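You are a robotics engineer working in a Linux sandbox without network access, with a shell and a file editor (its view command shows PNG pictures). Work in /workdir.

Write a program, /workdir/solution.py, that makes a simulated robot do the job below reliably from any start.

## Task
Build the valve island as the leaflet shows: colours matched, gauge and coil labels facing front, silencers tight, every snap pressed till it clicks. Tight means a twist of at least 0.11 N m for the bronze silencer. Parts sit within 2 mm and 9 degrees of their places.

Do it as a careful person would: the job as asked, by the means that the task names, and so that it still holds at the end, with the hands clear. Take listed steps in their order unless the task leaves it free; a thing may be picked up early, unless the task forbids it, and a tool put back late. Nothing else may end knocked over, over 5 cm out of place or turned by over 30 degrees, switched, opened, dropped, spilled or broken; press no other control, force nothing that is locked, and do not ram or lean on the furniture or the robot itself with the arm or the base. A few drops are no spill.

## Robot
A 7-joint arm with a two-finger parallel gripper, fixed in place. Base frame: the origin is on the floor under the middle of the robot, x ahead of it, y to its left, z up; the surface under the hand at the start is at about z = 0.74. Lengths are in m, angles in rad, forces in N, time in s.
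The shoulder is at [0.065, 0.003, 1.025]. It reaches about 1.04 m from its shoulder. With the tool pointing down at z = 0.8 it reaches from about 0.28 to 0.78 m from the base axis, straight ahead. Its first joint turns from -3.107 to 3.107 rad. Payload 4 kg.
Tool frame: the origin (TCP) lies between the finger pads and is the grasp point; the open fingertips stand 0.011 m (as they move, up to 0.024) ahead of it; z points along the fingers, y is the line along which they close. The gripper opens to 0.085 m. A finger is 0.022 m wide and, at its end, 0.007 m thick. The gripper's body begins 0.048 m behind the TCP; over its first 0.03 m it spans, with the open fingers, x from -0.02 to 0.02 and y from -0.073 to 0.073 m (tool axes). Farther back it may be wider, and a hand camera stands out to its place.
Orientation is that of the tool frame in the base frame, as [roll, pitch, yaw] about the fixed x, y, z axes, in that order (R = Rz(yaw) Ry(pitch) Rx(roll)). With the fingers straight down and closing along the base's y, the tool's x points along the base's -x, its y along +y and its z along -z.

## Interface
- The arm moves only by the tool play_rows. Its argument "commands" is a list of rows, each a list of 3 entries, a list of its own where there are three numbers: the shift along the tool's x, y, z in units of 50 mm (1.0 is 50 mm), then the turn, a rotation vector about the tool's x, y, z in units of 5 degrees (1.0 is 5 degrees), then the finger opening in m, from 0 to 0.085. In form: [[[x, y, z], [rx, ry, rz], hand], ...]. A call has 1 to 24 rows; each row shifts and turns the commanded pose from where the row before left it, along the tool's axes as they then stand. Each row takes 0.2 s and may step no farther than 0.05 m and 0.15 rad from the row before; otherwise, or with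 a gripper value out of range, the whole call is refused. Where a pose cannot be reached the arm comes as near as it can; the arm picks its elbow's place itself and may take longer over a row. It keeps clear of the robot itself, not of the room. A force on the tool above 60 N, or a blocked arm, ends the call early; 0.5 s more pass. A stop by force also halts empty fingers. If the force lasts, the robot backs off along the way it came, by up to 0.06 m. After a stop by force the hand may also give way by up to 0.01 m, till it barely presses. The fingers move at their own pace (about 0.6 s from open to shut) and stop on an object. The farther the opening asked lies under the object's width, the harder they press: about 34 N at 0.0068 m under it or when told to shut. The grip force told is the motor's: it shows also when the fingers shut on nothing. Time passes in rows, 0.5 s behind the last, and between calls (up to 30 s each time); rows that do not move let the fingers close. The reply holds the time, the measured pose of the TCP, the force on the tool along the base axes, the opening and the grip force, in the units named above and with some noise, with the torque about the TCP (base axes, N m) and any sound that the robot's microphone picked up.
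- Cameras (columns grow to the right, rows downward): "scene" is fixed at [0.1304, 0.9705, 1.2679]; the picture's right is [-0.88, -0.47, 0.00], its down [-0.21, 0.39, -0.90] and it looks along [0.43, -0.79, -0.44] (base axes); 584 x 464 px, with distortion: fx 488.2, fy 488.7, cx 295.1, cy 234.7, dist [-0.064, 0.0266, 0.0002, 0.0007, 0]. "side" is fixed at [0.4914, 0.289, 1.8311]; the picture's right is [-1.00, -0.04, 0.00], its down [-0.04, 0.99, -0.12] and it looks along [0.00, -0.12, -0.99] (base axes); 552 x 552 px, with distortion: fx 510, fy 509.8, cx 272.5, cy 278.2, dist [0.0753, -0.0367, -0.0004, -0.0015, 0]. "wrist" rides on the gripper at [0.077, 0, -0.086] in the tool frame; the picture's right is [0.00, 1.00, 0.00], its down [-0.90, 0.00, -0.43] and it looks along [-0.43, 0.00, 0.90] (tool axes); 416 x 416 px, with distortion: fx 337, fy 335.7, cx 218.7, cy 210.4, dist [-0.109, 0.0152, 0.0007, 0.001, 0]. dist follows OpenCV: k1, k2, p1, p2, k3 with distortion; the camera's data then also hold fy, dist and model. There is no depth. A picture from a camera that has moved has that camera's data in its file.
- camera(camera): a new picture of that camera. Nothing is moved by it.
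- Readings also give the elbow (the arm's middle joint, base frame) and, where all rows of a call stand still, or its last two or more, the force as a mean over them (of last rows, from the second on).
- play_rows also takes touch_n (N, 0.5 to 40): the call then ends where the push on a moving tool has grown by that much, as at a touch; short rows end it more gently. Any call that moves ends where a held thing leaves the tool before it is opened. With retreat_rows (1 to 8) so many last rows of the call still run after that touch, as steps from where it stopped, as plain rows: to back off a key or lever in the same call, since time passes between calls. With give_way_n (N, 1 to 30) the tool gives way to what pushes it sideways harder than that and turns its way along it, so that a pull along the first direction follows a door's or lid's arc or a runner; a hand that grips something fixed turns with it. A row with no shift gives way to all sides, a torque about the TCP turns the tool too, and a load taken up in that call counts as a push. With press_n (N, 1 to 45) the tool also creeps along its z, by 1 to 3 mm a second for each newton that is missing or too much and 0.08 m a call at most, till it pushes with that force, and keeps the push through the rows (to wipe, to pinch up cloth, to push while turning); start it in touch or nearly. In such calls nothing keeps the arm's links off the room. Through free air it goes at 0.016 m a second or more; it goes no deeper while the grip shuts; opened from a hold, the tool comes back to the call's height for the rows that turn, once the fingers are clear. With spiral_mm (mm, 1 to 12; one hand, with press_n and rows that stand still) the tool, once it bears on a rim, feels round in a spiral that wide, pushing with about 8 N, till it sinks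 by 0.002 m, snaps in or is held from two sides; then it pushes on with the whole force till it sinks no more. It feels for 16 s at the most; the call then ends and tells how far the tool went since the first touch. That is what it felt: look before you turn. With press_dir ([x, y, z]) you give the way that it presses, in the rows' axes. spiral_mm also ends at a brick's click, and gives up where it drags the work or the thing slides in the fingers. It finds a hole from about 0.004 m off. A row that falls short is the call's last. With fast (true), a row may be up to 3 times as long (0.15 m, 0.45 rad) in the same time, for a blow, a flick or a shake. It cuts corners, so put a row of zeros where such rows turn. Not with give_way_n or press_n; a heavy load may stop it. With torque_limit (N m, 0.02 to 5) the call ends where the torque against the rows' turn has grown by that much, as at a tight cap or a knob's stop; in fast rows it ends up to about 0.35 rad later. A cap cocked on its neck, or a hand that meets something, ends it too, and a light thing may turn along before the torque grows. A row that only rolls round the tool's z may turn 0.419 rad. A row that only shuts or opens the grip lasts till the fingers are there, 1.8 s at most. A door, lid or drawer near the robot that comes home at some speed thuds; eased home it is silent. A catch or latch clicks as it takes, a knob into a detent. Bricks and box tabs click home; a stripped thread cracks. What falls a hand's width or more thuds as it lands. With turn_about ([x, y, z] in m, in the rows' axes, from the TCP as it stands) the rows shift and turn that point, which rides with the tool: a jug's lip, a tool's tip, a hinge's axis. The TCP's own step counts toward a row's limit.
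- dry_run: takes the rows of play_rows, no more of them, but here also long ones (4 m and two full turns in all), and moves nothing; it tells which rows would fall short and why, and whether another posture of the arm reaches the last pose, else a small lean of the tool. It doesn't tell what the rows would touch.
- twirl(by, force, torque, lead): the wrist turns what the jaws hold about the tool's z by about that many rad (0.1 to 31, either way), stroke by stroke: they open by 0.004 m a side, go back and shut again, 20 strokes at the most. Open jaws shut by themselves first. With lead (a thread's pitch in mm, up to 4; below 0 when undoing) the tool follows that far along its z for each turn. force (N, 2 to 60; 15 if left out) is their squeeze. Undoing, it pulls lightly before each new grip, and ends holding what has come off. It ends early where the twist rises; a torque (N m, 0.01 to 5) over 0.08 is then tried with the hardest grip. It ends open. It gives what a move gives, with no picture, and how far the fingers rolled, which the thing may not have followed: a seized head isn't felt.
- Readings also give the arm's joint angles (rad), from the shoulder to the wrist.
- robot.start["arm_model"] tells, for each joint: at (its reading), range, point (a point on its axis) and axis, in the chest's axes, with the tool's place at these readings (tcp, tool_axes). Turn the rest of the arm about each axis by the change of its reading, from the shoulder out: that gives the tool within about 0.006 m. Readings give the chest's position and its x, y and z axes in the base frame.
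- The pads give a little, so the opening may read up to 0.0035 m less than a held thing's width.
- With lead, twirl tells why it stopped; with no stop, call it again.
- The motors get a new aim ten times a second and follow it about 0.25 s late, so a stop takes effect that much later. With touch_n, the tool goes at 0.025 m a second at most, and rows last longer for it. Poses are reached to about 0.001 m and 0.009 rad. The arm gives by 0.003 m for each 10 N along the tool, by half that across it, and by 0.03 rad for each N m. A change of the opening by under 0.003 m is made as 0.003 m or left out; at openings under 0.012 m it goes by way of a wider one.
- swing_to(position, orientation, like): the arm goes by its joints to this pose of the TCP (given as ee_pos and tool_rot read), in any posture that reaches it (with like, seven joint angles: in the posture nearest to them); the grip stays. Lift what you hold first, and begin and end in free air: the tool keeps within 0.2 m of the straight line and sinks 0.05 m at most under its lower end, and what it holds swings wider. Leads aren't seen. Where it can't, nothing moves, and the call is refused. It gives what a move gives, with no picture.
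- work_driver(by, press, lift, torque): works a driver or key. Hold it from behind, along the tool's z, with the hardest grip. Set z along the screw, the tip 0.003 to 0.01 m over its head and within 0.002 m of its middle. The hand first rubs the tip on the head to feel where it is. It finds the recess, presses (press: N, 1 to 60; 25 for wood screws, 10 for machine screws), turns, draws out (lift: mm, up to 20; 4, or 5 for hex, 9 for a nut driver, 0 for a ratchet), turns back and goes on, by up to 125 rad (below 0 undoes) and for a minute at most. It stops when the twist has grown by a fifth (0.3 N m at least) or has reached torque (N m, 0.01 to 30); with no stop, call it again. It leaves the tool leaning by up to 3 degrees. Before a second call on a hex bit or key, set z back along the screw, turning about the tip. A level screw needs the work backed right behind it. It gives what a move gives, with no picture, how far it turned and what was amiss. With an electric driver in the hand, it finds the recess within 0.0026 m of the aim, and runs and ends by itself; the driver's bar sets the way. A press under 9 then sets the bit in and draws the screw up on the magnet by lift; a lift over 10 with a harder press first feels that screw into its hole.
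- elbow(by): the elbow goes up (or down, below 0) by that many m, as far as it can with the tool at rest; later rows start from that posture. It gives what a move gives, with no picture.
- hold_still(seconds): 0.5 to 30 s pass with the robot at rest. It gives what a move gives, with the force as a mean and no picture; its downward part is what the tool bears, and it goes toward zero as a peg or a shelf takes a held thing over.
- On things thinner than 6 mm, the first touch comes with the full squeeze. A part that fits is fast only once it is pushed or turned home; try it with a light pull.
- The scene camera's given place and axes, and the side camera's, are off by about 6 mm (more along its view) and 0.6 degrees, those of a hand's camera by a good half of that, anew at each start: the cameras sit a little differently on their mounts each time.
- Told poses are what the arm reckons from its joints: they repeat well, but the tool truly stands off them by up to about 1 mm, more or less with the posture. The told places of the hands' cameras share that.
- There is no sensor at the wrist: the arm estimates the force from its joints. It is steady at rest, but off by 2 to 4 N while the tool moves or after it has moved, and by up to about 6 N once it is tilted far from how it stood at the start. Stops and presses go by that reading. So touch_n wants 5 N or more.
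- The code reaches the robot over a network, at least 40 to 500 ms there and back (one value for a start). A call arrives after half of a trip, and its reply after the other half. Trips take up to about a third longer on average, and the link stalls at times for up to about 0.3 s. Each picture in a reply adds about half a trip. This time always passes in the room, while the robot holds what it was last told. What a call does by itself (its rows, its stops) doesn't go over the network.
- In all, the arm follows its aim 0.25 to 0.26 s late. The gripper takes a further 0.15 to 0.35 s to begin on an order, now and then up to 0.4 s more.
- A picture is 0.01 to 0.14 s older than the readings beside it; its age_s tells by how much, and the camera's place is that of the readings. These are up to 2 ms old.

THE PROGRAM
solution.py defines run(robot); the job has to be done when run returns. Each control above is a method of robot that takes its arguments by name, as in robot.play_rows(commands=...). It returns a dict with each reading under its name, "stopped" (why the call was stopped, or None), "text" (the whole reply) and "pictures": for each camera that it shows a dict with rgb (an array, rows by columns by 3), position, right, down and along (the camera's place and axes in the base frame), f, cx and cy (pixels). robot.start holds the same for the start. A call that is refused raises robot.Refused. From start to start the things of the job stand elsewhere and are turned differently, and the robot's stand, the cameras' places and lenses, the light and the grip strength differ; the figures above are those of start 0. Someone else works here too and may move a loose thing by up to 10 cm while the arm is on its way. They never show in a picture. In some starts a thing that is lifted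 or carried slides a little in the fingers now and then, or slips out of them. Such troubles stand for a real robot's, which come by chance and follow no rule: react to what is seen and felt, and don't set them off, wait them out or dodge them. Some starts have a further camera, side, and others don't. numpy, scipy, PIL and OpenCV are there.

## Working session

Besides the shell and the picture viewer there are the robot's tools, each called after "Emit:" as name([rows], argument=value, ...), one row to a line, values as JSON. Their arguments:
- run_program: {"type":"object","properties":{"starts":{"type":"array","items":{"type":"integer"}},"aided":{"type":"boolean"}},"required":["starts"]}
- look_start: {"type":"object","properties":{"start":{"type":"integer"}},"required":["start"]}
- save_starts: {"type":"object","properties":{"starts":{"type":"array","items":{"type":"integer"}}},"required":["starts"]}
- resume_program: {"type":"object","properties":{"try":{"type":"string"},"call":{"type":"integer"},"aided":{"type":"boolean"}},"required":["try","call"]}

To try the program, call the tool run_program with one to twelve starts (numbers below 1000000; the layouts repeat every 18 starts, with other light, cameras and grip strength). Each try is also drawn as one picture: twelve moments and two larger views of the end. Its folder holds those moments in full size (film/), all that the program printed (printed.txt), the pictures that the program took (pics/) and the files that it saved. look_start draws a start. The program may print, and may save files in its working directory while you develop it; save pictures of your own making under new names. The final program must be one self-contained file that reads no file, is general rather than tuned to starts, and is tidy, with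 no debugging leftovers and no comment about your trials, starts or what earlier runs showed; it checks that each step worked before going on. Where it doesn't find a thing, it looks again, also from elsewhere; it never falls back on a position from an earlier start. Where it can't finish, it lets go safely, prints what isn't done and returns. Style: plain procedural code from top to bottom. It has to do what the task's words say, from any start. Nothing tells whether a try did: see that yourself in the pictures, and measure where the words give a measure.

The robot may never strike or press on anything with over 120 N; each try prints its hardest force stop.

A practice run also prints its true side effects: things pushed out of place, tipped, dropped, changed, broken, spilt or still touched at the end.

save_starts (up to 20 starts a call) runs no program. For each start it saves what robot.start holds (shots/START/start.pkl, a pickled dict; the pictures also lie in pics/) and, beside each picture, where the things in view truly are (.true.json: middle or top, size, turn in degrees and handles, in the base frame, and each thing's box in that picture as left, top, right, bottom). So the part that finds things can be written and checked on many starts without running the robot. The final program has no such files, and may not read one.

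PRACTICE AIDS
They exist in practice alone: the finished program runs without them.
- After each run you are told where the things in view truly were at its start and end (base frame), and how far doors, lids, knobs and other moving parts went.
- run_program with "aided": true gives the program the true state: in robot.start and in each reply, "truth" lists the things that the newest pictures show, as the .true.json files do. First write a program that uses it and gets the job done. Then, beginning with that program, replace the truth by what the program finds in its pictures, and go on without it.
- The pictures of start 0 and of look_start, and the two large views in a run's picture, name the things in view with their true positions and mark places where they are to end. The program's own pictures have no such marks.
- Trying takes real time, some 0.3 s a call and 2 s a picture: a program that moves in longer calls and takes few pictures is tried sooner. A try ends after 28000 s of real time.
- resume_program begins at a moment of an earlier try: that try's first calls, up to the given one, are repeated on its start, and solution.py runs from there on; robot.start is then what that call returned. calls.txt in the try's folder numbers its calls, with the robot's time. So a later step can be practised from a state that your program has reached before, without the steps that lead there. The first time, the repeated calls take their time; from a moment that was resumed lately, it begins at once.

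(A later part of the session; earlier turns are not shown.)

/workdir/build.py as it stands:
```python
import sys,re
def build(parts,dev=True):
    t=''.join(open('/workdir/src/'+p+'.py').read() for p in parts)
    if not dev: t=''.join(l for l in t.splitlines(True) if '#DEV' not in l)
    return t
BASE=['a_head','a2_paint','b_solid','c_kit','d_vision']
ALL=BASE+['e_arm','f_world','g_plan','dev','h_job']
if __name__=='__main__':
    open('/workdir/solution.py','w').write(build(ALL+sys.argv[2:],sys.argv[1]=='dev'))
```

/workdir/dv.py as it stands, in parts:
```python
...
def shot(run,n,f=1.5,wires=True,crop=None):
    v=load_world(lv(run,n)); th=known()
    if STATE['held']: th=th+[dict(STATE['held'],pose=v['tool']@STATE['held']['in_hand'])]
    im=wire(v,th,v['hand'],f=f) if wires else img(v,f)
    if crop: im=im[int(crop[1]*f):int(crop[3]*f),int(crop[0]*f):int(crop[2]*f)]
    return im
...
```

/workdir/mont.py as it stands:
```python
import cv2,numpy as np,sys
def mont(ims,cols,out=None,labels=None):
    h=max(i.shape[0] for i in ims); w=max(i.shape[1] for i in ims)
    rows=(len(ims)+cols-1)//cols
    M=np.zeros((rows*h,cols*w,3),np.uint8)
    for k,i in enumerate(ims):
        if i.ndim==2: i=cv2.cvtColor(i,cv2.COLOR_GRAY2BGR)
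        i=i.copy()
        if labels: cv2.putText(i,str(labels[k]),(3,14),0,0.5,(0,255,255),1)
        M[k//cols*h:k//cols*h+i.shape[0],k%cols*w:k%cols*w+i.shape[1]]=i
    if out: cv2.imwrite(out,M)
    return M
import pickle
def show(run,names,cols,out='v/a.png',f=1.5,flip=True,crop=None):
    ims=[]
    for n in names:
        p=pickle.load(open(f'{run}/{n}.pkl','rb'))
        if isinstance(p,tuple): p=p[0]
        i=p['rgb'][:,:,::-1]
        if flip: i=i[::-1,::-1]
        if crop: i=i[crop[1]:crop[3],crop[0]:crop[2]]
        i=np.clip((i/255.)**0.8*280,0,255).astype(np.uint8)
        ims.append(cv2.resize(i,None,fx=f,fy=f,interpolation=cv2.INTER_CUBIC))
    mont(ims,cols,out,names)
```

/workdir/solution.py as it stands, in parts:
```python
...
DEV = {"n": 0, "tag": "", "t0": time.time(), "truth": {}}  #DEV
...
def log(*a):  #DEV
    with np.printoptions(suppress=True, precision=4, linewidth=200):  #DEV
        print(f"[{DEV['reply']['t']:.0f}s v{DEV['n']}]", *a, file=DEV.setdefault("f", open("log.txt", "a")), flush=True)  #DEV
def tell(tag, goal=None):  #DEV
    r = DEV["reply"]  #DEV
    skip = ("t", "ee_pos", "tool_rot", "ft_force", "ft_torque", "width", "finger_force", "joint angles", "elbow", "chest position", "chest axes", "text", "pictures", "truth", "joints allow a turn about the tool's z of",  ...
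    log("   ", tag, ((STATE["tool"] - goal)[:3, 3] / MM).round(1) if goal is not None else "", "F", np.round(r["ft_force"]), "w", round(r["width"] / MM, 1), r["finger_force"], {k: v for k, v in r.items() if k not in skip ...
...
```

Emit:
run_program(starts=[662607,20010,20003,20007,20009,20013])

```text
start 662607: the program ran to its end; ended at 1452 s after 736 calls; force stops 0; side effects: none; picture: runs/027_start662607/film.png
truly, at the start (base frame, m): black solenoid coil middle [0.417, 0.407, 0.754], turned -114.0 degrees; black solenoid coil middle [0.488, 0.326, 0.754], turned -96.0 degrees; black solenoid coil middle [0.541, -0.088, 0.754], turned -88.0 degrees; black solenoid coil middle [0.483, -0.15, 0.754], turned -76.0 degrees; red clamp valve middle [0.59, 0.438, 0.769], turned -84.0 degrees; red coil cap middle [0.748, 0.209, 0.747], turned -34.0 degrees; yellow clamp valve middle [0.588, 0.386, 0.769], turned -80.0 degrees; yellow coil cap middle [0.35, 0.32, 0.747], turned 32.0 degrees; green clamp valve middle [0.617, -0.085, 0.769], turned -101.0 degrees; green coil cap middle [0.662, 0.286, 0.747], turned 120.0 degrees; blue clamp valve middle [0.592, -0.197, 0.769], turned -107.0 degrees; blue coil cap middle [0.46, 0.146, 0.747], turned -71.0 degrees; black blanking plate middle [0.338, -0.01, 0.748], turned -162.0 degrees; bronze silencer middle [0.715, 0.38, 0.78], turned -90.0 degrees; bronze silencer middle [0.715, 0.32, 0.78], turned -90.0 degrees; pressure gauge middle [0.715, -0.08, 0.781], turned -90.0 degrees
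truly, at the end (base frame, m): black solenoid coil middle [0.566, 0.196, 0.808], turned -90.0 degrees; black solenoid coil middle [0.566, 0.242, 0.808], turned -91.0 degrees; black solenoid coil middle [0.566, 0.15, 0.808], turned -90.0 degrees; black solenoid coil middle [0.566, 0.058, 0.808], turned -90.0 degrees; red clamp valve middle [0.585, 0.242, 0.8], turned -90.0 degrees; red coil cap middle [0.571, 0.242, 0.829], turned -20.0 degrees; yellow clamp valve middle [0.585, 0.196, 0.8], turned -90.0 degrees; yellow coil cap middle [0.571, 0.196, 0.829], turned -8.0 degrees; green clamp valve middle [0.585, 0.15, 0.8], turned -90.0 degrees; green coil cap middle [0.571, 0.15, 0.829], turned 103.0 degrees; blue clamp valve middle [0.585, 0.058, 0.8], turned -90.0 degrees; blue coil cap middle [0.571, 0.058, 0.829], turned -83.0 degrees; black blanking plate middle [0.585, 0.104, 0.779], turned -90.0 degrees; bronze silencer middle [0.563, 0.296, 0.787], turned -71.0 degrees; bronze silencer middle [0.609, 0.296, 0.787], turned -77.0 degrees; pressure gauge middle [0.607, 0.004, 0.787], turned -90.0 degrees
Coil on the yellow valve: it slipped out of the fingers.
Coil on the yellow valve: it slipped out of the fingers.
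Coil on the green valve: it slipped out of the fingers.
Coil on the yellow valve: it slipped out of the fingers.
Yellow cap: the fingers did not shut on it.
Push-in fitting: it slipped out of the fingers.
The valve island is built.

start 20010: the program ran to its end; ended at 1363 s after 606 calls; force stops 0; side effects: none; picture: runs/027_start20010/film.png
truly, at the start (base frame, m): black solenoid coil middle [0.476, 0.412, 0.754], turned -81.0 degrees; black solenoid coil middle [0.533, 0.442, 0.754], turned -75.0 degrees; black solenoid coil middle [0.442, -0.011, 0.754], turned -60.0 degrees; black solenoid coil middle [0.581, -0.081, 0.754], turned -64.0 degrees; red clamp valve middle [0.724, 0.516, 0.754], turned -145.0 degrees; red coil cap middle [0.485, 0.094, 0.747], turned -31.0 degrees; yellow clamp valve middle [0.646, 0.432, 0.769], turned -85.0 degrees; yellow coil cap middle [0.623, 0.486, 0.747], turned -53.0 degrees; green clamp valve middle [0.675, -0.041, 0.769], turned -90.0 degrees; green coil cap middle [0.449, 0.251, 0.747], turned -154.0 degrees; blue clamp valve middle [0.698, -0.136, 0.754], turned -156.0 degrees; blue coil cap middle [0.516, 0.247, 0.747], turned 54.0 degrees; black blanking plate middle [0.411, 0.177, 0.748], turned 141.0 degrees; bronze silencer middle [0.765, 0.43, 0.78], turned -90.0 degrees; bronze silencer middle [0.765, 0.37, 0.78], turned -90.0 degrees; pressure gauge middle [0.765, -0.03, 0.781], turned -90.0 degrees
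truly, at the end (base frame, m): black solenoid coil middle [0.616, 0.246, 0.808], turned -90.0 degrees; black solenoid coil middle [0.616, 0.292, 0.808], turned -90.0 degrees; black solenoid coil middle [0.616, 0.2, 0.808], turned -90.0 degrees; black solenoid coil middle [0.616, 0.108, 0.808], turned -90.0 degrees; red clamp valve middle [0.635, 0.292, 0.8], turned -90.0 degrees; red coil cap middle [0.621, 0.292, 0.829], turned -15.0 degrees; yellow clamp valve middle [0.635, 0.246, 0.8], turned -90.0 degrees; yellow coil cap middle [0.621, 0.246, 0.829], turned -68.0 degrees; green clamp valve middle [0.635, 0.2, 0.8], turned -90.0 degrees; green coil cap middle [0.621, 0.2, 0.829], turned -171.0 degrees; blue clamp valve middle [0.635, 0.108, 0.8], turned -90.0 degrees; blue coil cap middle [0.621, 0.108, 0.829], turned 38.0 degrees; black blanking plate middle [0.635, 0.154, 0.779], turned -90.0 degrees; bronze silencer middle [0.613, 0.346, 0.787], turned -116.0 degrees; bronze silencer middle [0.659, 0.346, 0.787], turned -85.0 degrees; pressure gauge middle [0.657, 0.054, 0.787], turned -90.0 degrees
Push-in fitting: it slipped out of the fingers.
The valve island is built.

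start 20003: the program ran to its end; ended at 1432 s after 746 calls; force stops 0; side effects: none; picture: runs/027_start20003/film.png
truly, at the start (base frame, m): black solenoid coil middle [0.521, 0.419, 0.754], turned -51.0 degrees; black solenoid coil middle [0.459, 0.21, 0.754], turned -87.0 degrees; black solenoid coil middle [0.397, -0.103, 0.754], turned -125.0 degrees; black solenoid coil middle [0.512, -0.211, 0.754], turned -73.0 degrees; red clamp valve middle [0.638, 0.417, 0.754], turned -40.0 degrees; red coil cap middle [0.494, 0.269, 0.747], turned 160.0 degrees; yellow clamp valve middle [0.62, 0.335, 0.769], turned -91.0 degrees; yellow coil cap middle [0.447, 0.346, 0.747], turned -6.0 degrees; green clamp valve middle [0.616, -0.143, 0.769], turned -115.0 degrees; green coil cap middle [0.665, 0.29, 0.747], turned 98.0 degrees; blue clamp valve middle [0.604, -0.202, 0.769], turned -90.0 degrees; blue coil cap middle [0.707, 0.141, 0.747], turned 99.0 degrees; black blanking plate middle [0.599, -0.39, 0.748], turned 128.0 degrees; bronze silencer middle [0.715, 0.33, 0.78], turned -90.0 degrees; bronze silencer middle [0.715, 0.27, 0.78], turned -90.0 degrees; pressure gauge middle [0.715, -0.13, 0.781], turned -90.0 degrees
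truly, at the end (base frame, m): black solenoid coil middle [0.566, 0.146, 0.808], turned -90.0 degrees; black solenoid coil middle [0.566, 0.192, 0.808], turned -90.0 degrees; black solenoid coil middle [0.566, 0.1, 0.808], turned -90.0 degrees; black solenoid coil middle [0.566, 0.008, 0.808], turned -90.0 degrees; red clamp valve middle [0.585, 0.192, 0.8], turned -89.0 degrees; red coil cap middle [0.571, 0.192, 0.829], turned 142.0 degrees; yellow clamp valve middle [0.585, 0.146, 0.8], turned -90.0 degrees; yellow coil cap middle [0.571, 0.146, 0.829], turned -36.0 degrees; green clamp valve middle [0.585, 0.1, 0.8], turned -90.0 degrees; green coil cap middle [0.571, 0.1, 0.829], turned 84.0 degrees; blue clamp valve middle [0.585, 0.008, 0.8], turned -90.0 degrees; blue coil cap middle [0.571, 0.008, 0.829], turned 82.0 degrees; black blanking plate middle [0.585, 0.054, 0.779], turned -90.0 degrees; bronze silencer middle [0.563, 0.246, 0.787], turned -51.0 degrees; bronze silencer middle [0.609, 0.246, 0.787], turned -91.0 degrees; pressure gauge middle [0.607, -0.046, 0.787], turned -90.0 degrees
Push-in fitting: it slipped out of the fingers.
Push-in fitting: it is not in its seat.
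Push-in fitting: it is not in its seat.
The valve island is built.

start 20007: the program ran to its end; ended at 1127 s after 593 calls; force stops 0; side effects: none; picture: runs/027_start20007/film.png
truly, at the start (base frame, m): black solenoid coil middle [0.417, 0.407, 0.754], turned -114.0 degrees; black solenoid coil middle [0.488, 0.326, 0.754], turned -96.0 degrees; black solenoid coil middle [0.541, -0.088, 0.754], turned -88.0 degrees; black solenoid coil middle [0.483, -0.15, 0.754], turned -76.0 degrees; red clamp valve middle [0.59, 0.438, 0.769], turned -84.0 degrees; red coil cap middle [0.748, 0.209, 0.747], turned -34.0 degrees; yellow clamp valve middle [0.588, 0.386, 0.769], turned -80.0 degrees; yellow coil cap middle [0.35, 0.32, 0.747], turned 32.0 degrees; green clamp valve middle [0.617, -0.085, 0.769], turned -101.0 degrees; green coil cap middle [0.662, 0.286, 0.747], turned 120.0 degrees; blue clamp valve middle [0.592, -0.197, 0.769], turned -107.0 degrees; blue coil cap middle [0.46, 0.146, 0.747], turned -71.0 degrees; black blanking plate middle [0.338, -0.01, 0.748], turned -163.0 degrees; bronze silencer middle [0.715, 0.38, 0.78], turned -90.0 degrees; bronze silencer middle [0.715, 0.32, 0.78], turned -90.0 degrees; pressure gauge middle [0.715, -0.08, 0.781], turned -90.0 degrees
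truly, at the end (base frame, m): black solenoid coil middle [0.566, 0.196, 0.808], turned -90.0 degrees; black solenoid coil middle [0.566, 0.242, 0.808], turned -90.0 degrees; black solenoid coil middle [0.566, 0.149, 0.808], turned -90.0 degrees; black solenoid coil middle [0.566, 0.058, 0.808], turned -90.0 degrees; red clamp valve middle [0.585, 0.242, 0.8], turned -90.0 degrees; red coil cap middle [0.571, 0.242, 0.829], turned -18.0 degrees; yellow clamp valve middle [0.585, 0.196, 0.8], turned -90.0 degrees; yellow coil cap middle [0.571, 0.196, 0.829], turned 2.0 degrees; green clamp valve middle [0.585, 0.15, 0.8], turned -89.0 degrees; green coil cap middle [0.571, 0.15, 0.829], turned 106.0 degrees; blue clamp valve middle [0.585, 0.058, 0.8], turned -90.0 degrees; blue coil cap middle [0.571, 0.058, 0.829], turned -84.0 degrees; black blanking plate middle [0.585, 0.104, 0.779], turned -90.0 degrees; bronze silencer middle [0.563, 0.296, 0.787], turned -52.0 degrees; bronze silencer middle [0.609, 0.296, 0.787], turned -92.0 degrees; pressure gauge middle [0.607, 0.004, 0.787], turned -90.0 degrees
Red valve: it slipped out of the fingers.
Push-in fitting: it slipped out of the fingers.
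The valve island is built.

start 20009: the program ran to its end; ended at 1207 s after 597 calls; force stops 0; side effects: none; picture: runs/027_start20009/film.png
truly, at the start (base frame, m): black solenoid coil middle [0.511, 0.552, 0.754], turned -110.0 degrees; black solenoid coil middle [0.41, 0.417, 0.754], turned -102.0 degrees; black solenoid coil middle [0.54, -0.021, 0.754], turned -109.0 degrees; black solenoid coil middle [0.539, -0.146, 0.754], turned -99.0 degrees; red clamp valve middle [0.616, 0.505, 0.769], turned -91.0 degrees; red coil cap middle [0.482, 0.438, 0.747], turned 153.0 degrees; yellow clamp valve middle [0.622, 0.415, 0.769], turned -115.0 degrees; yellow coil cap middle [0.67, 0.139, 0.747], turned 98.0 degrees; green clamp valve middle [0.634, -0.036, 0.769], turned -71.0 degrees; green coil cap middle [0.49, -0.093, 0.747], turned -41.0 degrees; blue clamp valve middle [0.636, -0.124, 0.754], turned 33.0 degrees; blue coil cap middle [0.378, 0.124, 0.747], turned 96.0 degrees; black blanking plate middle [0.759, -0.199, 0.748], turned 113.0 degrees; bronze silencer middle [0.715, 0.43, 0.78], turned -90.0 degrees; bronze silencer middle [0.715, 0.37, 0.78], turned -90.0 degrees; pressure gauge middle [0.715, -0.03, 0.781], turned -90.0 degrees
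truly, at the end (base frame, m): black solenoid coil middle [0.566, 0.108, 0.808], turned -90.0 degrees; black solenoid coil middle [0.566, 0.292, 0.808], turned -90.0 degrees; black solenoid coil middle [0.566, 0.246, 0.808], turned -90.0 degrees; black solenoid coil middle [0.566, 0.2, 0.808], turned -90.0 degrees; red clamp valve middle [0.585, 0.292, 0.8], turned -90.0 degrees; red coil cap middle [0.571, 0.292, 0.829], turned 135.0 degrees; yellow clamp valve middle [0.585, 0.246, 0.8], turned -90.0 degrees; yellow coil cap middle [0.571, 0.246, 0.829], turned 114.0 degrees; green clamp valve middle [0.585, 0.2, 0.8], turned -90.0 degrees; green coil cap middle [0.571, 0.2, 0.829], turned -12.0 degrees; blue clamp valve middle [0.585, 0.108, 0.8], turned -90.0 degrees; blue coil cap middle [0.571, 0.108, 0.829], turned 95.0 degrees; black blanking plate middle [0.585, 0.154, 0.779], turned -90.0 degrees; bronze silencer middle [0.563, 0.346, 0.787], turned -63.0 degrees; bronze silencer middle [0.609, 0.346, 0.787], turned -85.0 degrees; pressure gauge middle [0.607, 0.054, 0.787], turned -90.0 degrees
Push-in fitting: it slipped out of the fingers.
The valve island is built.

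start 20013: the program ran to its end; ended at 1135 s after 605 calls; force stops 0; side effects: none; picture: runs/027_start20013/film.png
truly, at the start (base frame, m): black solenoid coil middle [0.481, 0.277, 0.754], turned 51.0 degrees; black solenoid coil middle [0.435, 0.191, 0.754], turned -58.0 degrees; black solenoid coil middle [0.538, -0.049, 0.754], turned -60.0 degrees; black solenoid coil middle [0.45, -0.189, 0.754], turned -122.0 degrees; red clamp valve middle [0.74, 0.358, 0.769], turned -98.0 degrees; red coil cap middle [0.525, -0.294, 0.747], turned -29.0 degrees; yellow clamp valve middle [0.671, 0.286, 0.769], turned -99.0 degrees; yellow coil cap middle [0.526, 0.226, 0.747], turned -162.0 degrees; green clamp valve middle [0.674, -0.162, 0.754], turned -49.0 degrees; green coil cap middle [0.554, -0.103, 0.747], turned 85.0 degrees; blue clamp valve middle [0.666, -0.285, 0.769], turned -103.0 degrees; blue coil cap middle [0.378, 0.049, 0.747], turned 133.0 degrees; black blanking plate middle [0.62, -0.412, 0.748], turned -119.0 degrees; bronze silencer middle [0.765, 0.28, 0.78], turned -90.0 degrees; bronze silencer middle [0.765, 0.22, 0.78], turned -90.0 degrees; pressure gauge middle [0.765, -0.18, 0.781], turned -90.0 degrees
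truly, at the end (base frame, m): black solenoid coil middle [0.616, 0.05, 0.808], turned -90.0 degrees; black solenoid coil middle [0.616, 0.142, 0.808], turned -90.0 degrees; black solenoid coil middle [0.616, 0.096, 0.808], turned -90.0 degrees; black solenoid coil middle [0.616, -0.043, 0.808], turned -90.0 degrees; red clamp valve middle [0.635, 0.142, 0.8], turned -90.0 degrees; red coil cap middle [0.621, 0.142, 0.829], turned 33.0 degrees; yellow clamp valve middle [0.635, 0.096, 0.8], turned -90.0 degrees; yellow coil cap middle [0.621, 0.096, 0.829], turned -178.0 degrees; green clamp valve middle [0.635, 0.05, 0.8], turned -90.0 degrees; green coil cap middle [0.621, 0.05, 0.829], turned 100.0 degrees; blue clamp valve middle [0.635, -0.042, 0.8], turned -90.0 degrees; blue coil cap middle [0.621, -0.042, 0.829], turned 118.0 degrees; black blanking plate middle [0.635, 0.004, 0.779], turned -90.0 degrees; bronze silencer middle [0.613, 0.196, 0.787], turned -120.0 degrees; bronze silencer middle [0.659, 0.196, 0.787], turned -89.0 degrees; pressure gauge middle [0.657, -0.096, 0.787], turned -90.0 degrees
Push-in fitting: it slipped out of the fingers.
The valve island is built.
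```

```bash
cd /workdir && sed -n '/DROP/,$p' runs/027_start20003/log.txt | grep -v "eased\|  down\| shut\|before\|bears" | cut -c1-170 | head -70; for d in runs/027_*; do echo $d $(grep -c snap $d/log.txt) $(grep -c "torque asked" $d/log.txt) $(tail -2 $d/log.txt | head -1); done; python -c "
from dv import *
ims=[]
for d in sorted(glob.glob('runs/027_*')):
    n=len(glob.glob(d+'/v*.pkl')); ims.append(shot(d,n,1.2,False))
mont(ims,3,'/workdir/v/a.png',[d[14:] for d in sorted(glob.glob('runs/027_*'))])"
```

```text
[1069s v75] DROP fitting [146.5527 -24.0423  42.3278]
[1074s v75] TROUBLE push-in fitting it slipped out of the fingers 
[1078s v75] == push-in fitting
[1094s v78]   found fitting [ 0.5611 -0.0503  0.7777] up [0.02 1.   0.06] yaw -69 e/c/s 0.78 0.94 1.00
[1094s v78]   plan fitting [ 0.5611 -0.0503  0.7777] cost 8.2 w18 tip [ 0.  0. 12.] h21 l26 o30 -> home h-105 l-60 o30
[1102s v79]   plan fitting [ 0.5612 -0.051   0.7777] cost 12.6 w18 tip [ 0. -3. 11.] h18 l11 o30 -> (array([ 0.5 , -0.19,  0.75]), array([0., 1., 0.])) h45 l15 o30
[1107s v80]   plan fitting [ 0.5613 -0.0509  0.7777] cost 12.6 w18 tip [ 0. -3. 11.] h19 l11 o30 -> (array([ 0.5 , -0.19,  0.75]), array([0., 1., 0.])) h45 l15 o30
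[1121s v81]   grip 0.65 [-0.2 -0.  -0.2] [-0. -0.  0.] w 0.0187 [ 0.65  0.57  0.55 -0.02  0.06  0.49  0.53  0.27  0.44]
[1129s v81]     set down [ 0.2 -1.  -0.5] F [-2. -2.  6.] w 18.7 34.8  
[1132s v81]   plan fitting [ 0.4987 -0.1951  0.7488] cost 7.3 w18 tip [ 0.  0. 12.] h45 l45 o30 -> home h-105 l-45 o30
[1139s v82]   plan fitting [ 0.5003 -0.1941  0.7488] cost 7.3 w18 tip [ 0.  0. 12.] h44 l45 o30 -> home h-105 l-45 o30
[1158s v83]   grip 0.83 [-0.9  0.2  1.9] [-0.   2.9  0. ] w 0.0187 [ 0.8   0.7  -0.08 -0.53 -0.87  0.83 -0.18 -0.45  0.31]
[1158s v83]   aim 0.75 [ 0.4309  0.2258 -0.    ]
[1158s v83] MISS push-in fitting [1.7254 1.0812 0.    ]
[1168s v83]     touch [ 0.2 -0.1 16.9] F [-2. -1.  3.] w 18.7 34.6  stop
[1174s v83]     spiral [-3.8 -2.7 11.6] F [-2. -2.  3.] w 18.7 34.6 {'the tool went since the first touch': [-0.004, -0.0025, -0.0052]} stop
[1175s v84]   grip 0.89 [-0.2 -0.2 -0.1] [ 0.1  0.  -0.1] w 0.0187 [ 0.89  0.8   0.15 -0.18 -0.27  0.69  0.05 -0.31  0.67]
[1175s v84]   fed [-3.1 -2.5 12.1] tilt 1.1 limit 17.0
[1178s v84]     press 14  F [-2. -3. 14.] w 18.7 34.7  
[1186s v85]   not seated:
[1186s v85]   check e/c/s 0.65 -0.19 0.94 [-2.4  1.7 10.7] [-13.1  -6.2  -1. ]
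[1192s v86]   not seated:
[1192s v86]   check e/c/s 0.33 -0.48 1.00 [-2.6 -0.3 13.4] [-0.2 -6.3  3.3]
[1198s v87]   not seated:
[1198s v87]   check e/c/s 0.30 -0.90 1.00 [-3.7  0.8 10.4] [2.7 1.6 0.2]
[1198s v87] TROUBLE push-in fitting it is not in its seat 
[1199s v87] == push-in fitting
[1246s v96]   found fitting [ 0.5502 -0.0517  0.7856] up [-0.08  0.91  0.41] yaw 159 e/c/s 0.54 0.97 1.00
[1246s v96]   plan fitting [ 0.5502 -0.0517  0.7856] cost 5.1 w18 tip [ 0.  2. 10.] h69 l-20 o28 -> home h45 l45 o30
[1300s v106]   found fitting [ 0.5518 -0.0467  0.7927] up [-0.03  0.86  0.5 ] yaw 159 e/c/s 0.61 1.05 1.00
[1300s v106]   plan fitting [ 0.5518 -0.0467  0.7927] cost 5.2 w18 tip [ 0. -2. 10.] h69 l-15 o30 -> home h45 l45 o30
[1306s v107]   plan fitting [ 0.5533 -0.0493  0.7927] cost 5.0 w18 tip [ 0.  2. 10.] h77 l-15 o30 -> home h45 l45 o30
[1319s v108]   grip 0.98 [-0.1 -0.1 -0.1] [-0.   0.2 -0. ] w 0.0192 [0.98 0.92 0.94 0.85 0.76 0.77 0.78]
[1319s v108]   aim 0.91 [0.4167 0.2092 0.    ]
[1324s v108]     touch [ 0.2 -0.1  6.3] F [-4. -2.  3.] w 18.7 36.1  stop
[1326s v108]   fed [-0.1 -0.7  5.8] tilt 0.5 limit 13.0
[1328s v108]     press 14  F [-5. -6. 13.] w 18.7 35.9  
[1336s v109]   not seated:
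[1336s v109]   check e/c/s 0.35 -0.91 1.00 [-0.9 -2.9 -3.1] [ 4.9 -2.1 -0.2]
[1339s v110]   not seated:
[1339s v110]   check e/c/s 0.24 -0.87 1.00 [ 0.4 -0.4  5.7] [0.5 1.1 0.1]
[1344s v111]   not seated:
[1344s v111]   check e/c/s 0.30 -0.86 1.00 [ 0.9 -0.1 11.1] [-1.3  2.2 -0.3]
[1344s v111] TROUBLE push-in fitting it is not in its seat 
[1346s v111] == push-in fitting
[1362s v114]   found fitting [ 0.562  -0.0487  0.7782] up [0.01 1.   0.04] yaw -41 e/c/s 0.67 0.92 1.00
[1362s v114]   plan fitting [ 0.562  -0.0487  0.7782] cost 8.6 w18 tip [ 0.  0. 12.] h-131 l-28 o30 -> home h60 l60 o30
[1370s v115]   lost holder 1 [0.7159 0.3001 0.7515] e/c/s 0.69 -0.88 1.00
[1370s v115]   plan fitting [ 0.5622 -0.0481  0.7782] cost 8.4 w18 tip [ 0.  0. 12.] h-131 l-28 o30 -> home h60 l60 o30
[1378s v115]   detour
[1388s v116]   grip 1.04 [-1.3  0.   0.2] [ 0.1 -2.   0.1] w 0.0187 [ 0.98  0.95  0.91  0.15 -0.07  1.04  0.98]
[1388s v116]   aim 0.7 [0.0197 0.314  0.0005]
[1398s v116]     touch [ 0.8 -0.  11.2] F [-2. -3.  4.] w 18.7 34.6  stop
[1400s v116]   fed [ 0.7 -0.2 10.9] tilt 0.0 limit 13.0
[1402s v116]     press 14  F [ 2. -2. 12.] w 18.5 34.2  
[1409s v117]   check e/c/s 0.91 1.10 1.00 [0.7 0.5 4.3] [ 1.4 -2.2 -0.2]
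[1421s v117]     fingertips [ 0.3 -0.1  1.3] F [-2. -0.  7.] w 0.0 32.6  
[1423s v117]     press 20  F [-2. -0. 21.] w 0.0 29.9  
[1425s v117]    . snap  w 0.0 [0.5594, -0.0453, 0.8215]
[1425s v117]     press 32  F [-2. -0. 34.] w 0.0 30.3  
[1430s v118]   check e/c/s 0.76 1.14 0.99 [-1.  -0.  -1.4] [ 0.  -0.5 -0.1]
[1432s v118] END []
runs/027_start20003 11 2 [1430s v118] check e/c/s 0.76 1.14 0.99 [-1. -0. -1.4] [ 0. -0.5 -0.1]
runs/027_start20007 11 2 [1126s v78] check e/c/s 0.77 1.19 0.98 [-1.1 0.1 -1.8] [-0.2 -1.7 -0. ]
runs/027_start20009 11 2 [1205s v82] check e/c/s 0.75 1.17 0.99 [-1. 0.3 -1.7] [-0.2 -1.4 -0.1]
runs/027_start20010 11 2 [1361s v82] check e/c/s 0.75 1.14 0.98 [-1.1 -0.1 -1.9] [ 0.5 -1.2 0.2]
runs/027_start20013 11 2 [1134s v83] check e/c/s 0.76 1.17 0.99 [-1. 0.2 -1.6] [-0.4 -0.6 0.2]
runs/027_start662607 11 2 [1450s v106] check e/c/s 0.72 1.12 0.99 [-1.1 0.1 -1.6] [ 0.3 -1.4 -0.1]
```

View /workdir/v/a.png

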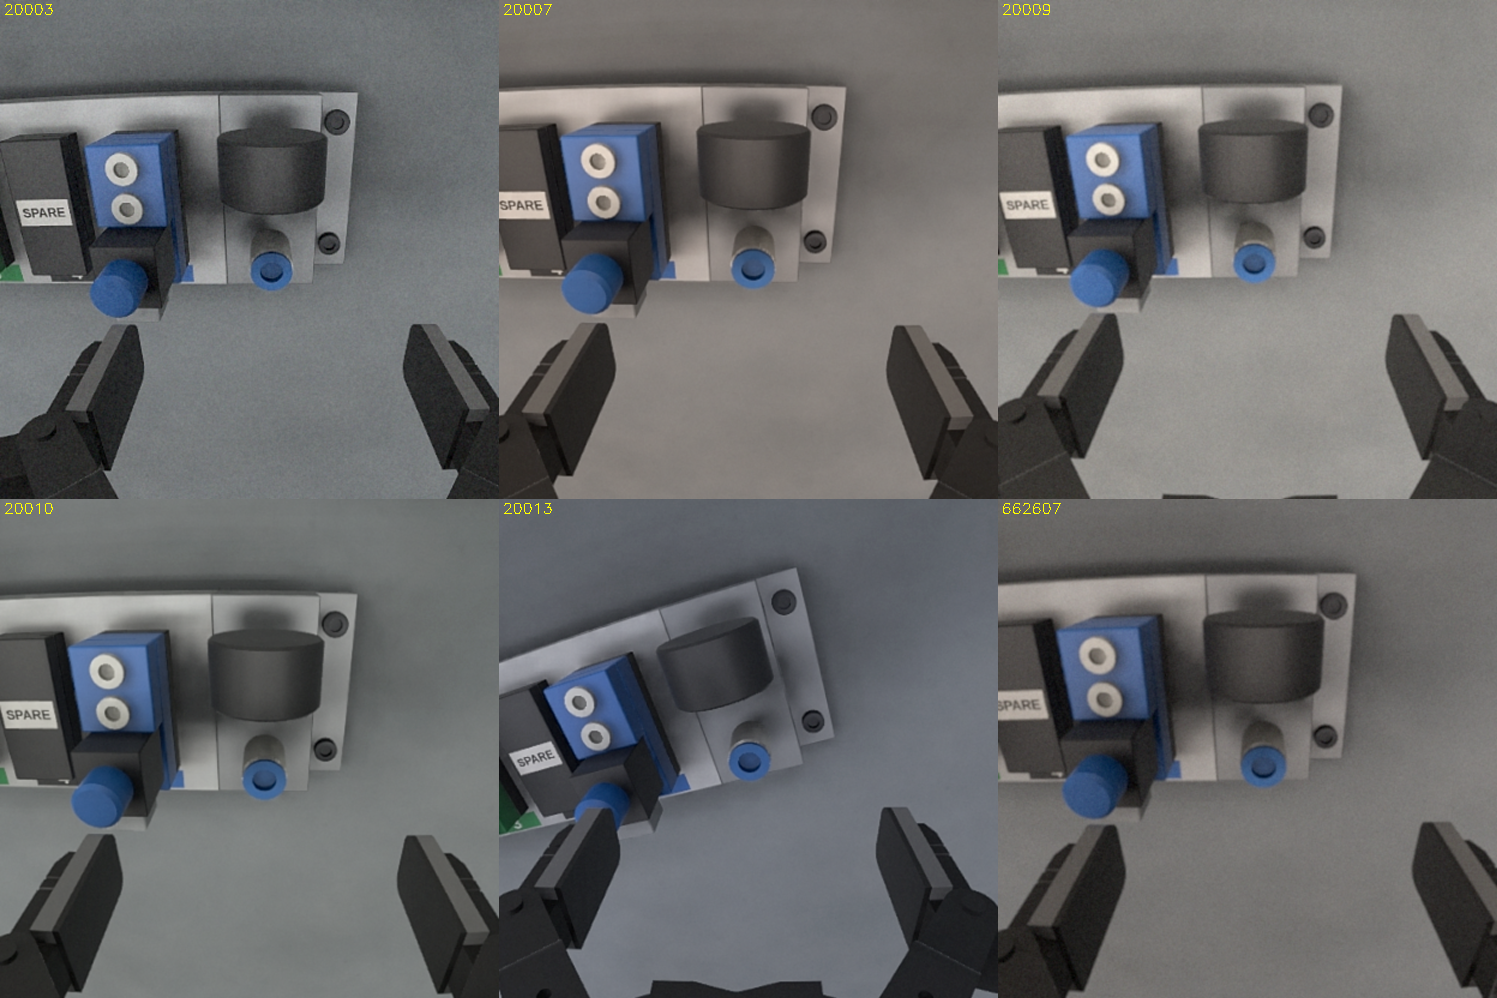

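```bash
cd /workdir && python -c "
from dv import *
a='/workdir/runs/027_start20003'
ns=(83,84,85,86,107,108,109,110)
ims=[shot(a,n,1.8,True,(80,110,350,380)) for n in ns]
mont(ims,4,'/workdir/v/a.png',ns)"
```

```text
(no output)
```

View /workdir/v/a.png

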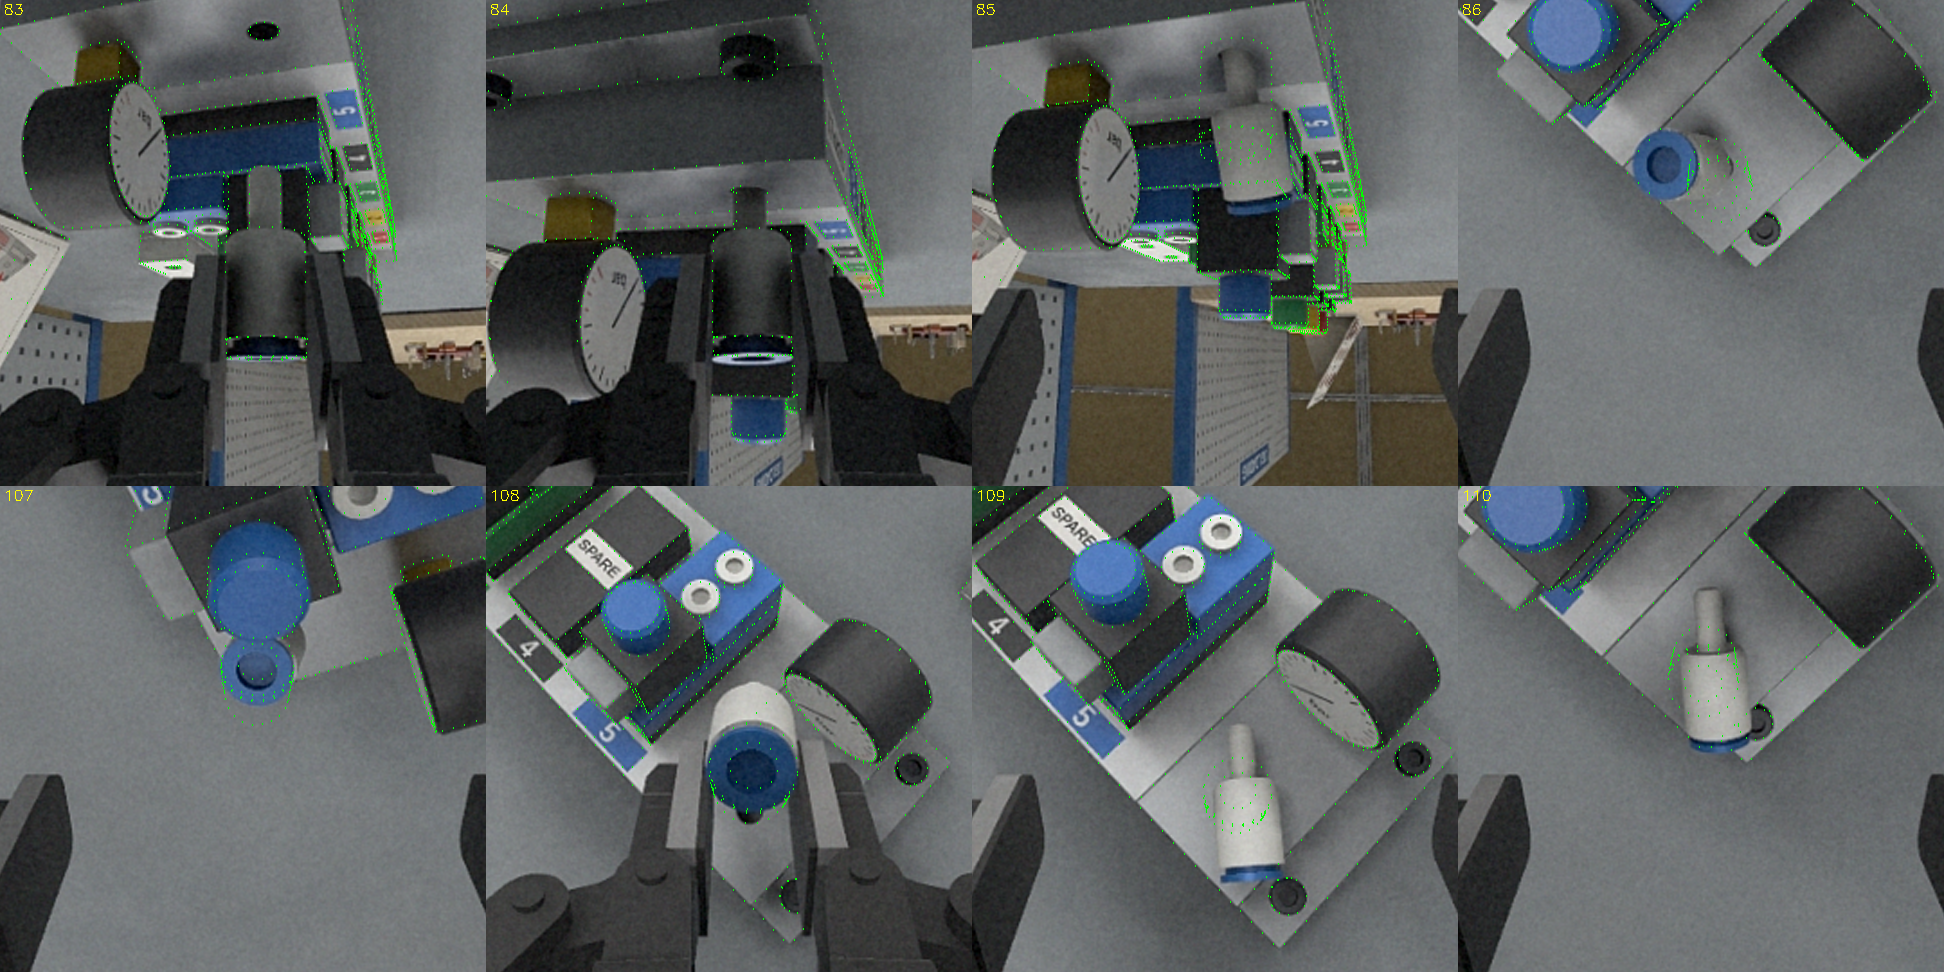

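```bash
cd /workdir && python build.py final && python -c "import solution" && grep -c "DEV\|log(\|tell(\|dev_" solution.py; awk 'length>125' solution.py | wc -l; wc -l solution.py; grep -n "open(\|pickle\|truth\|import " solution.py; python - <<'EOF'
import ast,re
s=open('/workdir/solution.py').read(); t=ast.parse(s)
names=[n.name for n in t.body if isinstance(n,(ast.FunctionDef,ast.ClassDef))]
for n in t.body:
    if isinstance(n,ast.Assign):
        names+=[x.id for x in ast.walk(n) if isinstance(x,ast.Name) and isinstance(x.ctx,ast.Store) and x.id.isupper()]
print('unused',[n for n in names if len(re.findall(r'\b'+n+r'\b',s))<2])
for f in [n for n in t.body if isinstance(n,ast.FunctionDef)]:
    st={x.id for x in ast.walk(f) if isinstance(x,ast.Name) and isinstance(x.ctx,ast.Store)}; ld={x.id for x in ast.walk(f) if isinstance(x,ast.Name) and isinstance(x.ctx,ast.Load)}
    u=(st|{a.arg for a in f.args.args})-ld-{'_'}
    if u: print(f.name,u)
EOF
diff good_023_final.py solution.py | grep '^[<>]' | cut -c1-140 | head -150; sed -n 1,30p solution.py
```

```text
4
0
1838 solution.py
10:from itertools import product
12:import cv2
13:import numpy as np
14:from scipy.spatial.transform import Rotation
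unused ['run']
<     """Fits the thing to the pictures from a first pose, and rates the fit by edges and colours."""
<     trial = dict(thing, pose=at)
<     others = neighbours(trial)
>     """Fits the thing to the pictures from a first pose, and rates the fit by edges and colours.
> 
>     A white part that has fallen throws its shadow on the things round it, and on the bright rail it shows less."""
>     trial, pale = dict(thing, pose=at), thing["fallen"] and thing["paint"] == "white"
>     others = [dict(t, shadowed=pale) for t in neighbours(trial)]
>     if pale and middle_of(trial)[2] > STATE["bench"] + RAIL_TOP * MM:
>         trial.update(edges=trial["edges"] + 0.12, colours=trial["colours"] + 0.2)
< def find_fallen(thing, views):
<     """Looks for a part in any pose, also on top of other things, at patches of its colour that nothing else explains."""
<     paint = "blue" if thing["kind"] == "fitting" else thing["paint"]
<     thing["fallen"], heights, blobs, trials = True, height_map(1, thing), [], []
> def sheet(half_width, half_depth):
>     """Level points round the origin, one for each square mm."""
>     x, y = np.meshgrid(np.arange(-half_width, half_width + 1), np.arange(-half_depth, half_depth + 1))
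>     return np.stack([x, y, 0 * x], -1) * MM
> 
> 
> def outlines(image):
>     return np.tanh((cv2.GaussianBlur(image, (0, 0), 0.8) - cv2.GaussianBlur(image, (0, 0), 2.5)) / 0.08)
> 
> 
> def guesses_on_rail(thing, views, heights):
>     """The likeliest poses of a part that lies on the rail, by its outline in the pictures redrawn as if from above."""
>     s, drawing, guesses = thing["shape"], 0, []
>     places = carry_points(on_rail(0, 0, RAIL_TOP + 9), sheet(205, 75))
>     x, y = cells_of(places.reshape(-1, 3)).T
>     bare = heights[y, x].reshape(places.shape[:2]) < places[..., 2]
>     for view in views:
>         pixels = project(view, places)
>         drawing += outlines(sample(view["colour"], pixels)) * (bare & inside_picture(view, pixels, 3))[..., None]
>     for heading in np.arange(24) * 15 * DEG:
>         lying = resting(s, FRONT, heading, np.zeros(3))
>         paint = cast([{"shape": s, "pose": lying}], 10 * UP, unit(sheet(27, 27).reshape(-1, 3) - 10 * UP))[1]
>         pattern = outlines(PAINT_TOP[paint].reshape(55, 55, 3).astype(np.float32))
>         _, score, _, (x, y) = cv2.minMaxLoc(cv2.matchTemplate(drawing, pattern, cv2.TM_CCORR))
>         guesses.append((score, on_rail(x - 205 + 27, y - 75 + 27, RAIL_TOP) @ lying))
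>     return [a for _, a in sorted(guesses, key=lambda g: -g[0])[:4]]
> 
> 
> def fallen_guesses(thing, views):
>     """Yields groups of poses in which a fallen part may lie: one for each unexplained patch of its colour."""
>     paint, heights, blobs = "blue" if thing["paint"] == "white" else thing["paint"], height_map(1, thing), []
<         for level in levels_under(view, pixel, heights):
<             for guess in guesses_at(thing, view, pixel, level):
<                 trial = assess(thing, guess, views, FREE)
<                 if trial["merit"] > 0.4:
<                     trials.append(assess(thing, trial["pose"], views, FREE))
>         yield [a for level in levels_under(view, pixel, heights) for a in guesses_at(thing, view, pixel, level)]
>     if thing["paint"] == "white":
>         yield guesses_on_rail(thing, views, heights)
> 
> 
> def find_fallen(thing, views):
>     """Looks for a part in any pose, also on top of other things."""
>     thing["fallen"], trials = True, []
>     for guesses in fallen_guesses(thing, views):
>         rough = [assess(thing, guess, views, FREE) for guess in guesses]
>         trials += [assess(thing, t["pose"], views, FREE) for t in rough if t["merit"] > 0.4]
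<     """Measures in a picture how the held part sits in the fingers; the stranger a slide, the better it has to fit."""
>     """Measures in a picture how the held part sits in the fingers; returns whether it was found there.
> 
>     The stranger a slide, the better it has to fit, and a turn is tried only where no slide fits well."""
>         if turn and max(t[0] for t in trials) > 0.9:
>             break
>     return merit > 0.6
< def feed_in(kind, tool):
<     """Lowers the held part into its seat, feeling round for it where it meets a rim; returns whether it has entered."""
> def feed_in(thing, at):
>     """Lowers the held part into its seat; returns whether it has entered.
> 
>     Where it meets a rim it feels round. That can turn it in the fingers, so a picture then tells how it stands."""
>     kind, tool = KINDS[thing["kind"]], at @ inverse(thing["in_hand"])
>     line_up(tool)
<     return -4 * MM < (STATE["tool"] - tool)[2, 3] < limit
>         if not check_grip(take_view()):
>             return False
>     part = STATE["tool"] @ thing["in_hand"]
>     return -5 * MM < (part - at)[2, 3] < limit and part[2, 2] > np.cos(10 * DEG)
<     """Feeds the held part into its seat and pushes it; returns whether it clicked."""
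>     """Feeds the held part into its seat and pushes it; returns whether it clicked.
> 
>     A part that is not seen in the fingers where it should be is put back to be taken anew, except in the last tries."""
<     kind = KINDS[thing["kind"]]
>     forces = KINDS[thing["kind"]]["push"] if plan["home"] else ()
<         check_grip(view)
<         tool = aim_at(seat, plan["to"], view) @ inverse(thing["in_hand"])
<         line_up(tool)
<         if feed_in(kind, tool) or STATE["clicks"] > clicks:
<             if STATE["clicks"] == clicks and plan["home"]:
<                 push_home(kind["push"] if tool[2, 2] < -np.cos(33 * DEG) else np.minimum(kind["push"][:1], SIDEWAYS_PUSH))
>         if not check_grip(view) and seat["tries"] < TRIES - 1:
>             thing["misses"].append(plan["from"] @ plan["grasp"])
>             set_down(*thing["taken"])
>             lose(thing, fallen=True)
>             raise Trouble("it had shifted in the fingers")
>         if feed_in(thing, aim_at(seat, plan["to"], view)) or STATE["clicks"] > clicks:
>             if STATE["clicks"] == clicks:
>                 push_home(forces if view["tool"][2, 2] < -np.cos(33 * DEG) else np.minimum(forces[:1], SIDEWAYS_PUSH))
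"""Builds the valve island of the leaflet, guided by the hand camera and by touch.

The hand camera surveys the bench, and models of the parts are fitted to the edges and colours in its pictures.
Then, in the leaflet's order, each part is taken, turned upright if need be, fed into its seat and pushed until it
clicks or screwed until it is tight. Each seat is checked in a picture before the next part is fetched.

Poses are 4 x 4 matrices in the base frame. Shapes are written in mm, all else is in m.
A part's own frame has x to the right, y to the back and z up, as the part sits on the rail.
"""
from itertools import product

import cv2
import numpy as np
from scipy.spatial.transform import Rotation

MM = 0.001
DEG = np.pi / 180
UP = np.array([0.0, 0.0, 1.0])


# ---------------------------------------------------------------- poses

def pose(shift=(0, 0, 0), turn=(0, 0, 0)):
    """A pose from a shift and a rotation vector."""
    result = np.eye(4)
    result[:3, :3] = cv2.Rodrigues(np.array(turn, float))[0]
    result[:3, 3] = shift
    return result
```

```bash
cd /workdir && grep -n "DEV\|log(\|tell(\|dev_" solution.py | cut -c1-150; python - <<'EOF'
import ast,builtins
s=open('/workdir/solution.py').read(); t=ast.parse(s)
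import importlib,solution
g=set(dir(solution))|set(dir(builtins))
for f in [n for n in t.body if isinstance(n,ast.FunctionDef)]:
    loc={x.id for x in ast.walk(f) if isinstance(x,ast.Name) and isinstance(x.ctx,ast.Store)}|{a.arg for x in ast.walk(f) if isinstance(x,ast.arguments) for a in x.args+x.kwonlyargs+[v for v in (x.vararg,x.kwarg) if v]}|{x.name for x in ast.walk(f) if isinstance(x,(ast.FunctionDef,ast.ExceptHandler))}
    u={x.id for x in ast.walk(f) if isinstance(x,ast.Name) and isinstance(x.ctx,ast.Load)}-loc-g
    if u: print('undefined',f.name,u)
print('ok')
EOF
cp solution.py cand_028_final.py; md5sum solution.py
```

```text
730:        hit &= np.abs(np.log(shaded(paint, normal)[:, None] / PAINTS[like])).max(2).min(1) < 0.55
751:    level = np.log(colour.mean(2) + 0.02).astype(np.float32)
767:                expected = np.log(paint.mean())
825:        level = np.abs(np.log(np.where(face[1][:, None], PAINT_TOP[face[0]], PAINT_SIDE[face[0]]))).max(1)
ok
cf333ba7e9f84be7a5c7b886deab46d0  solution.py
```

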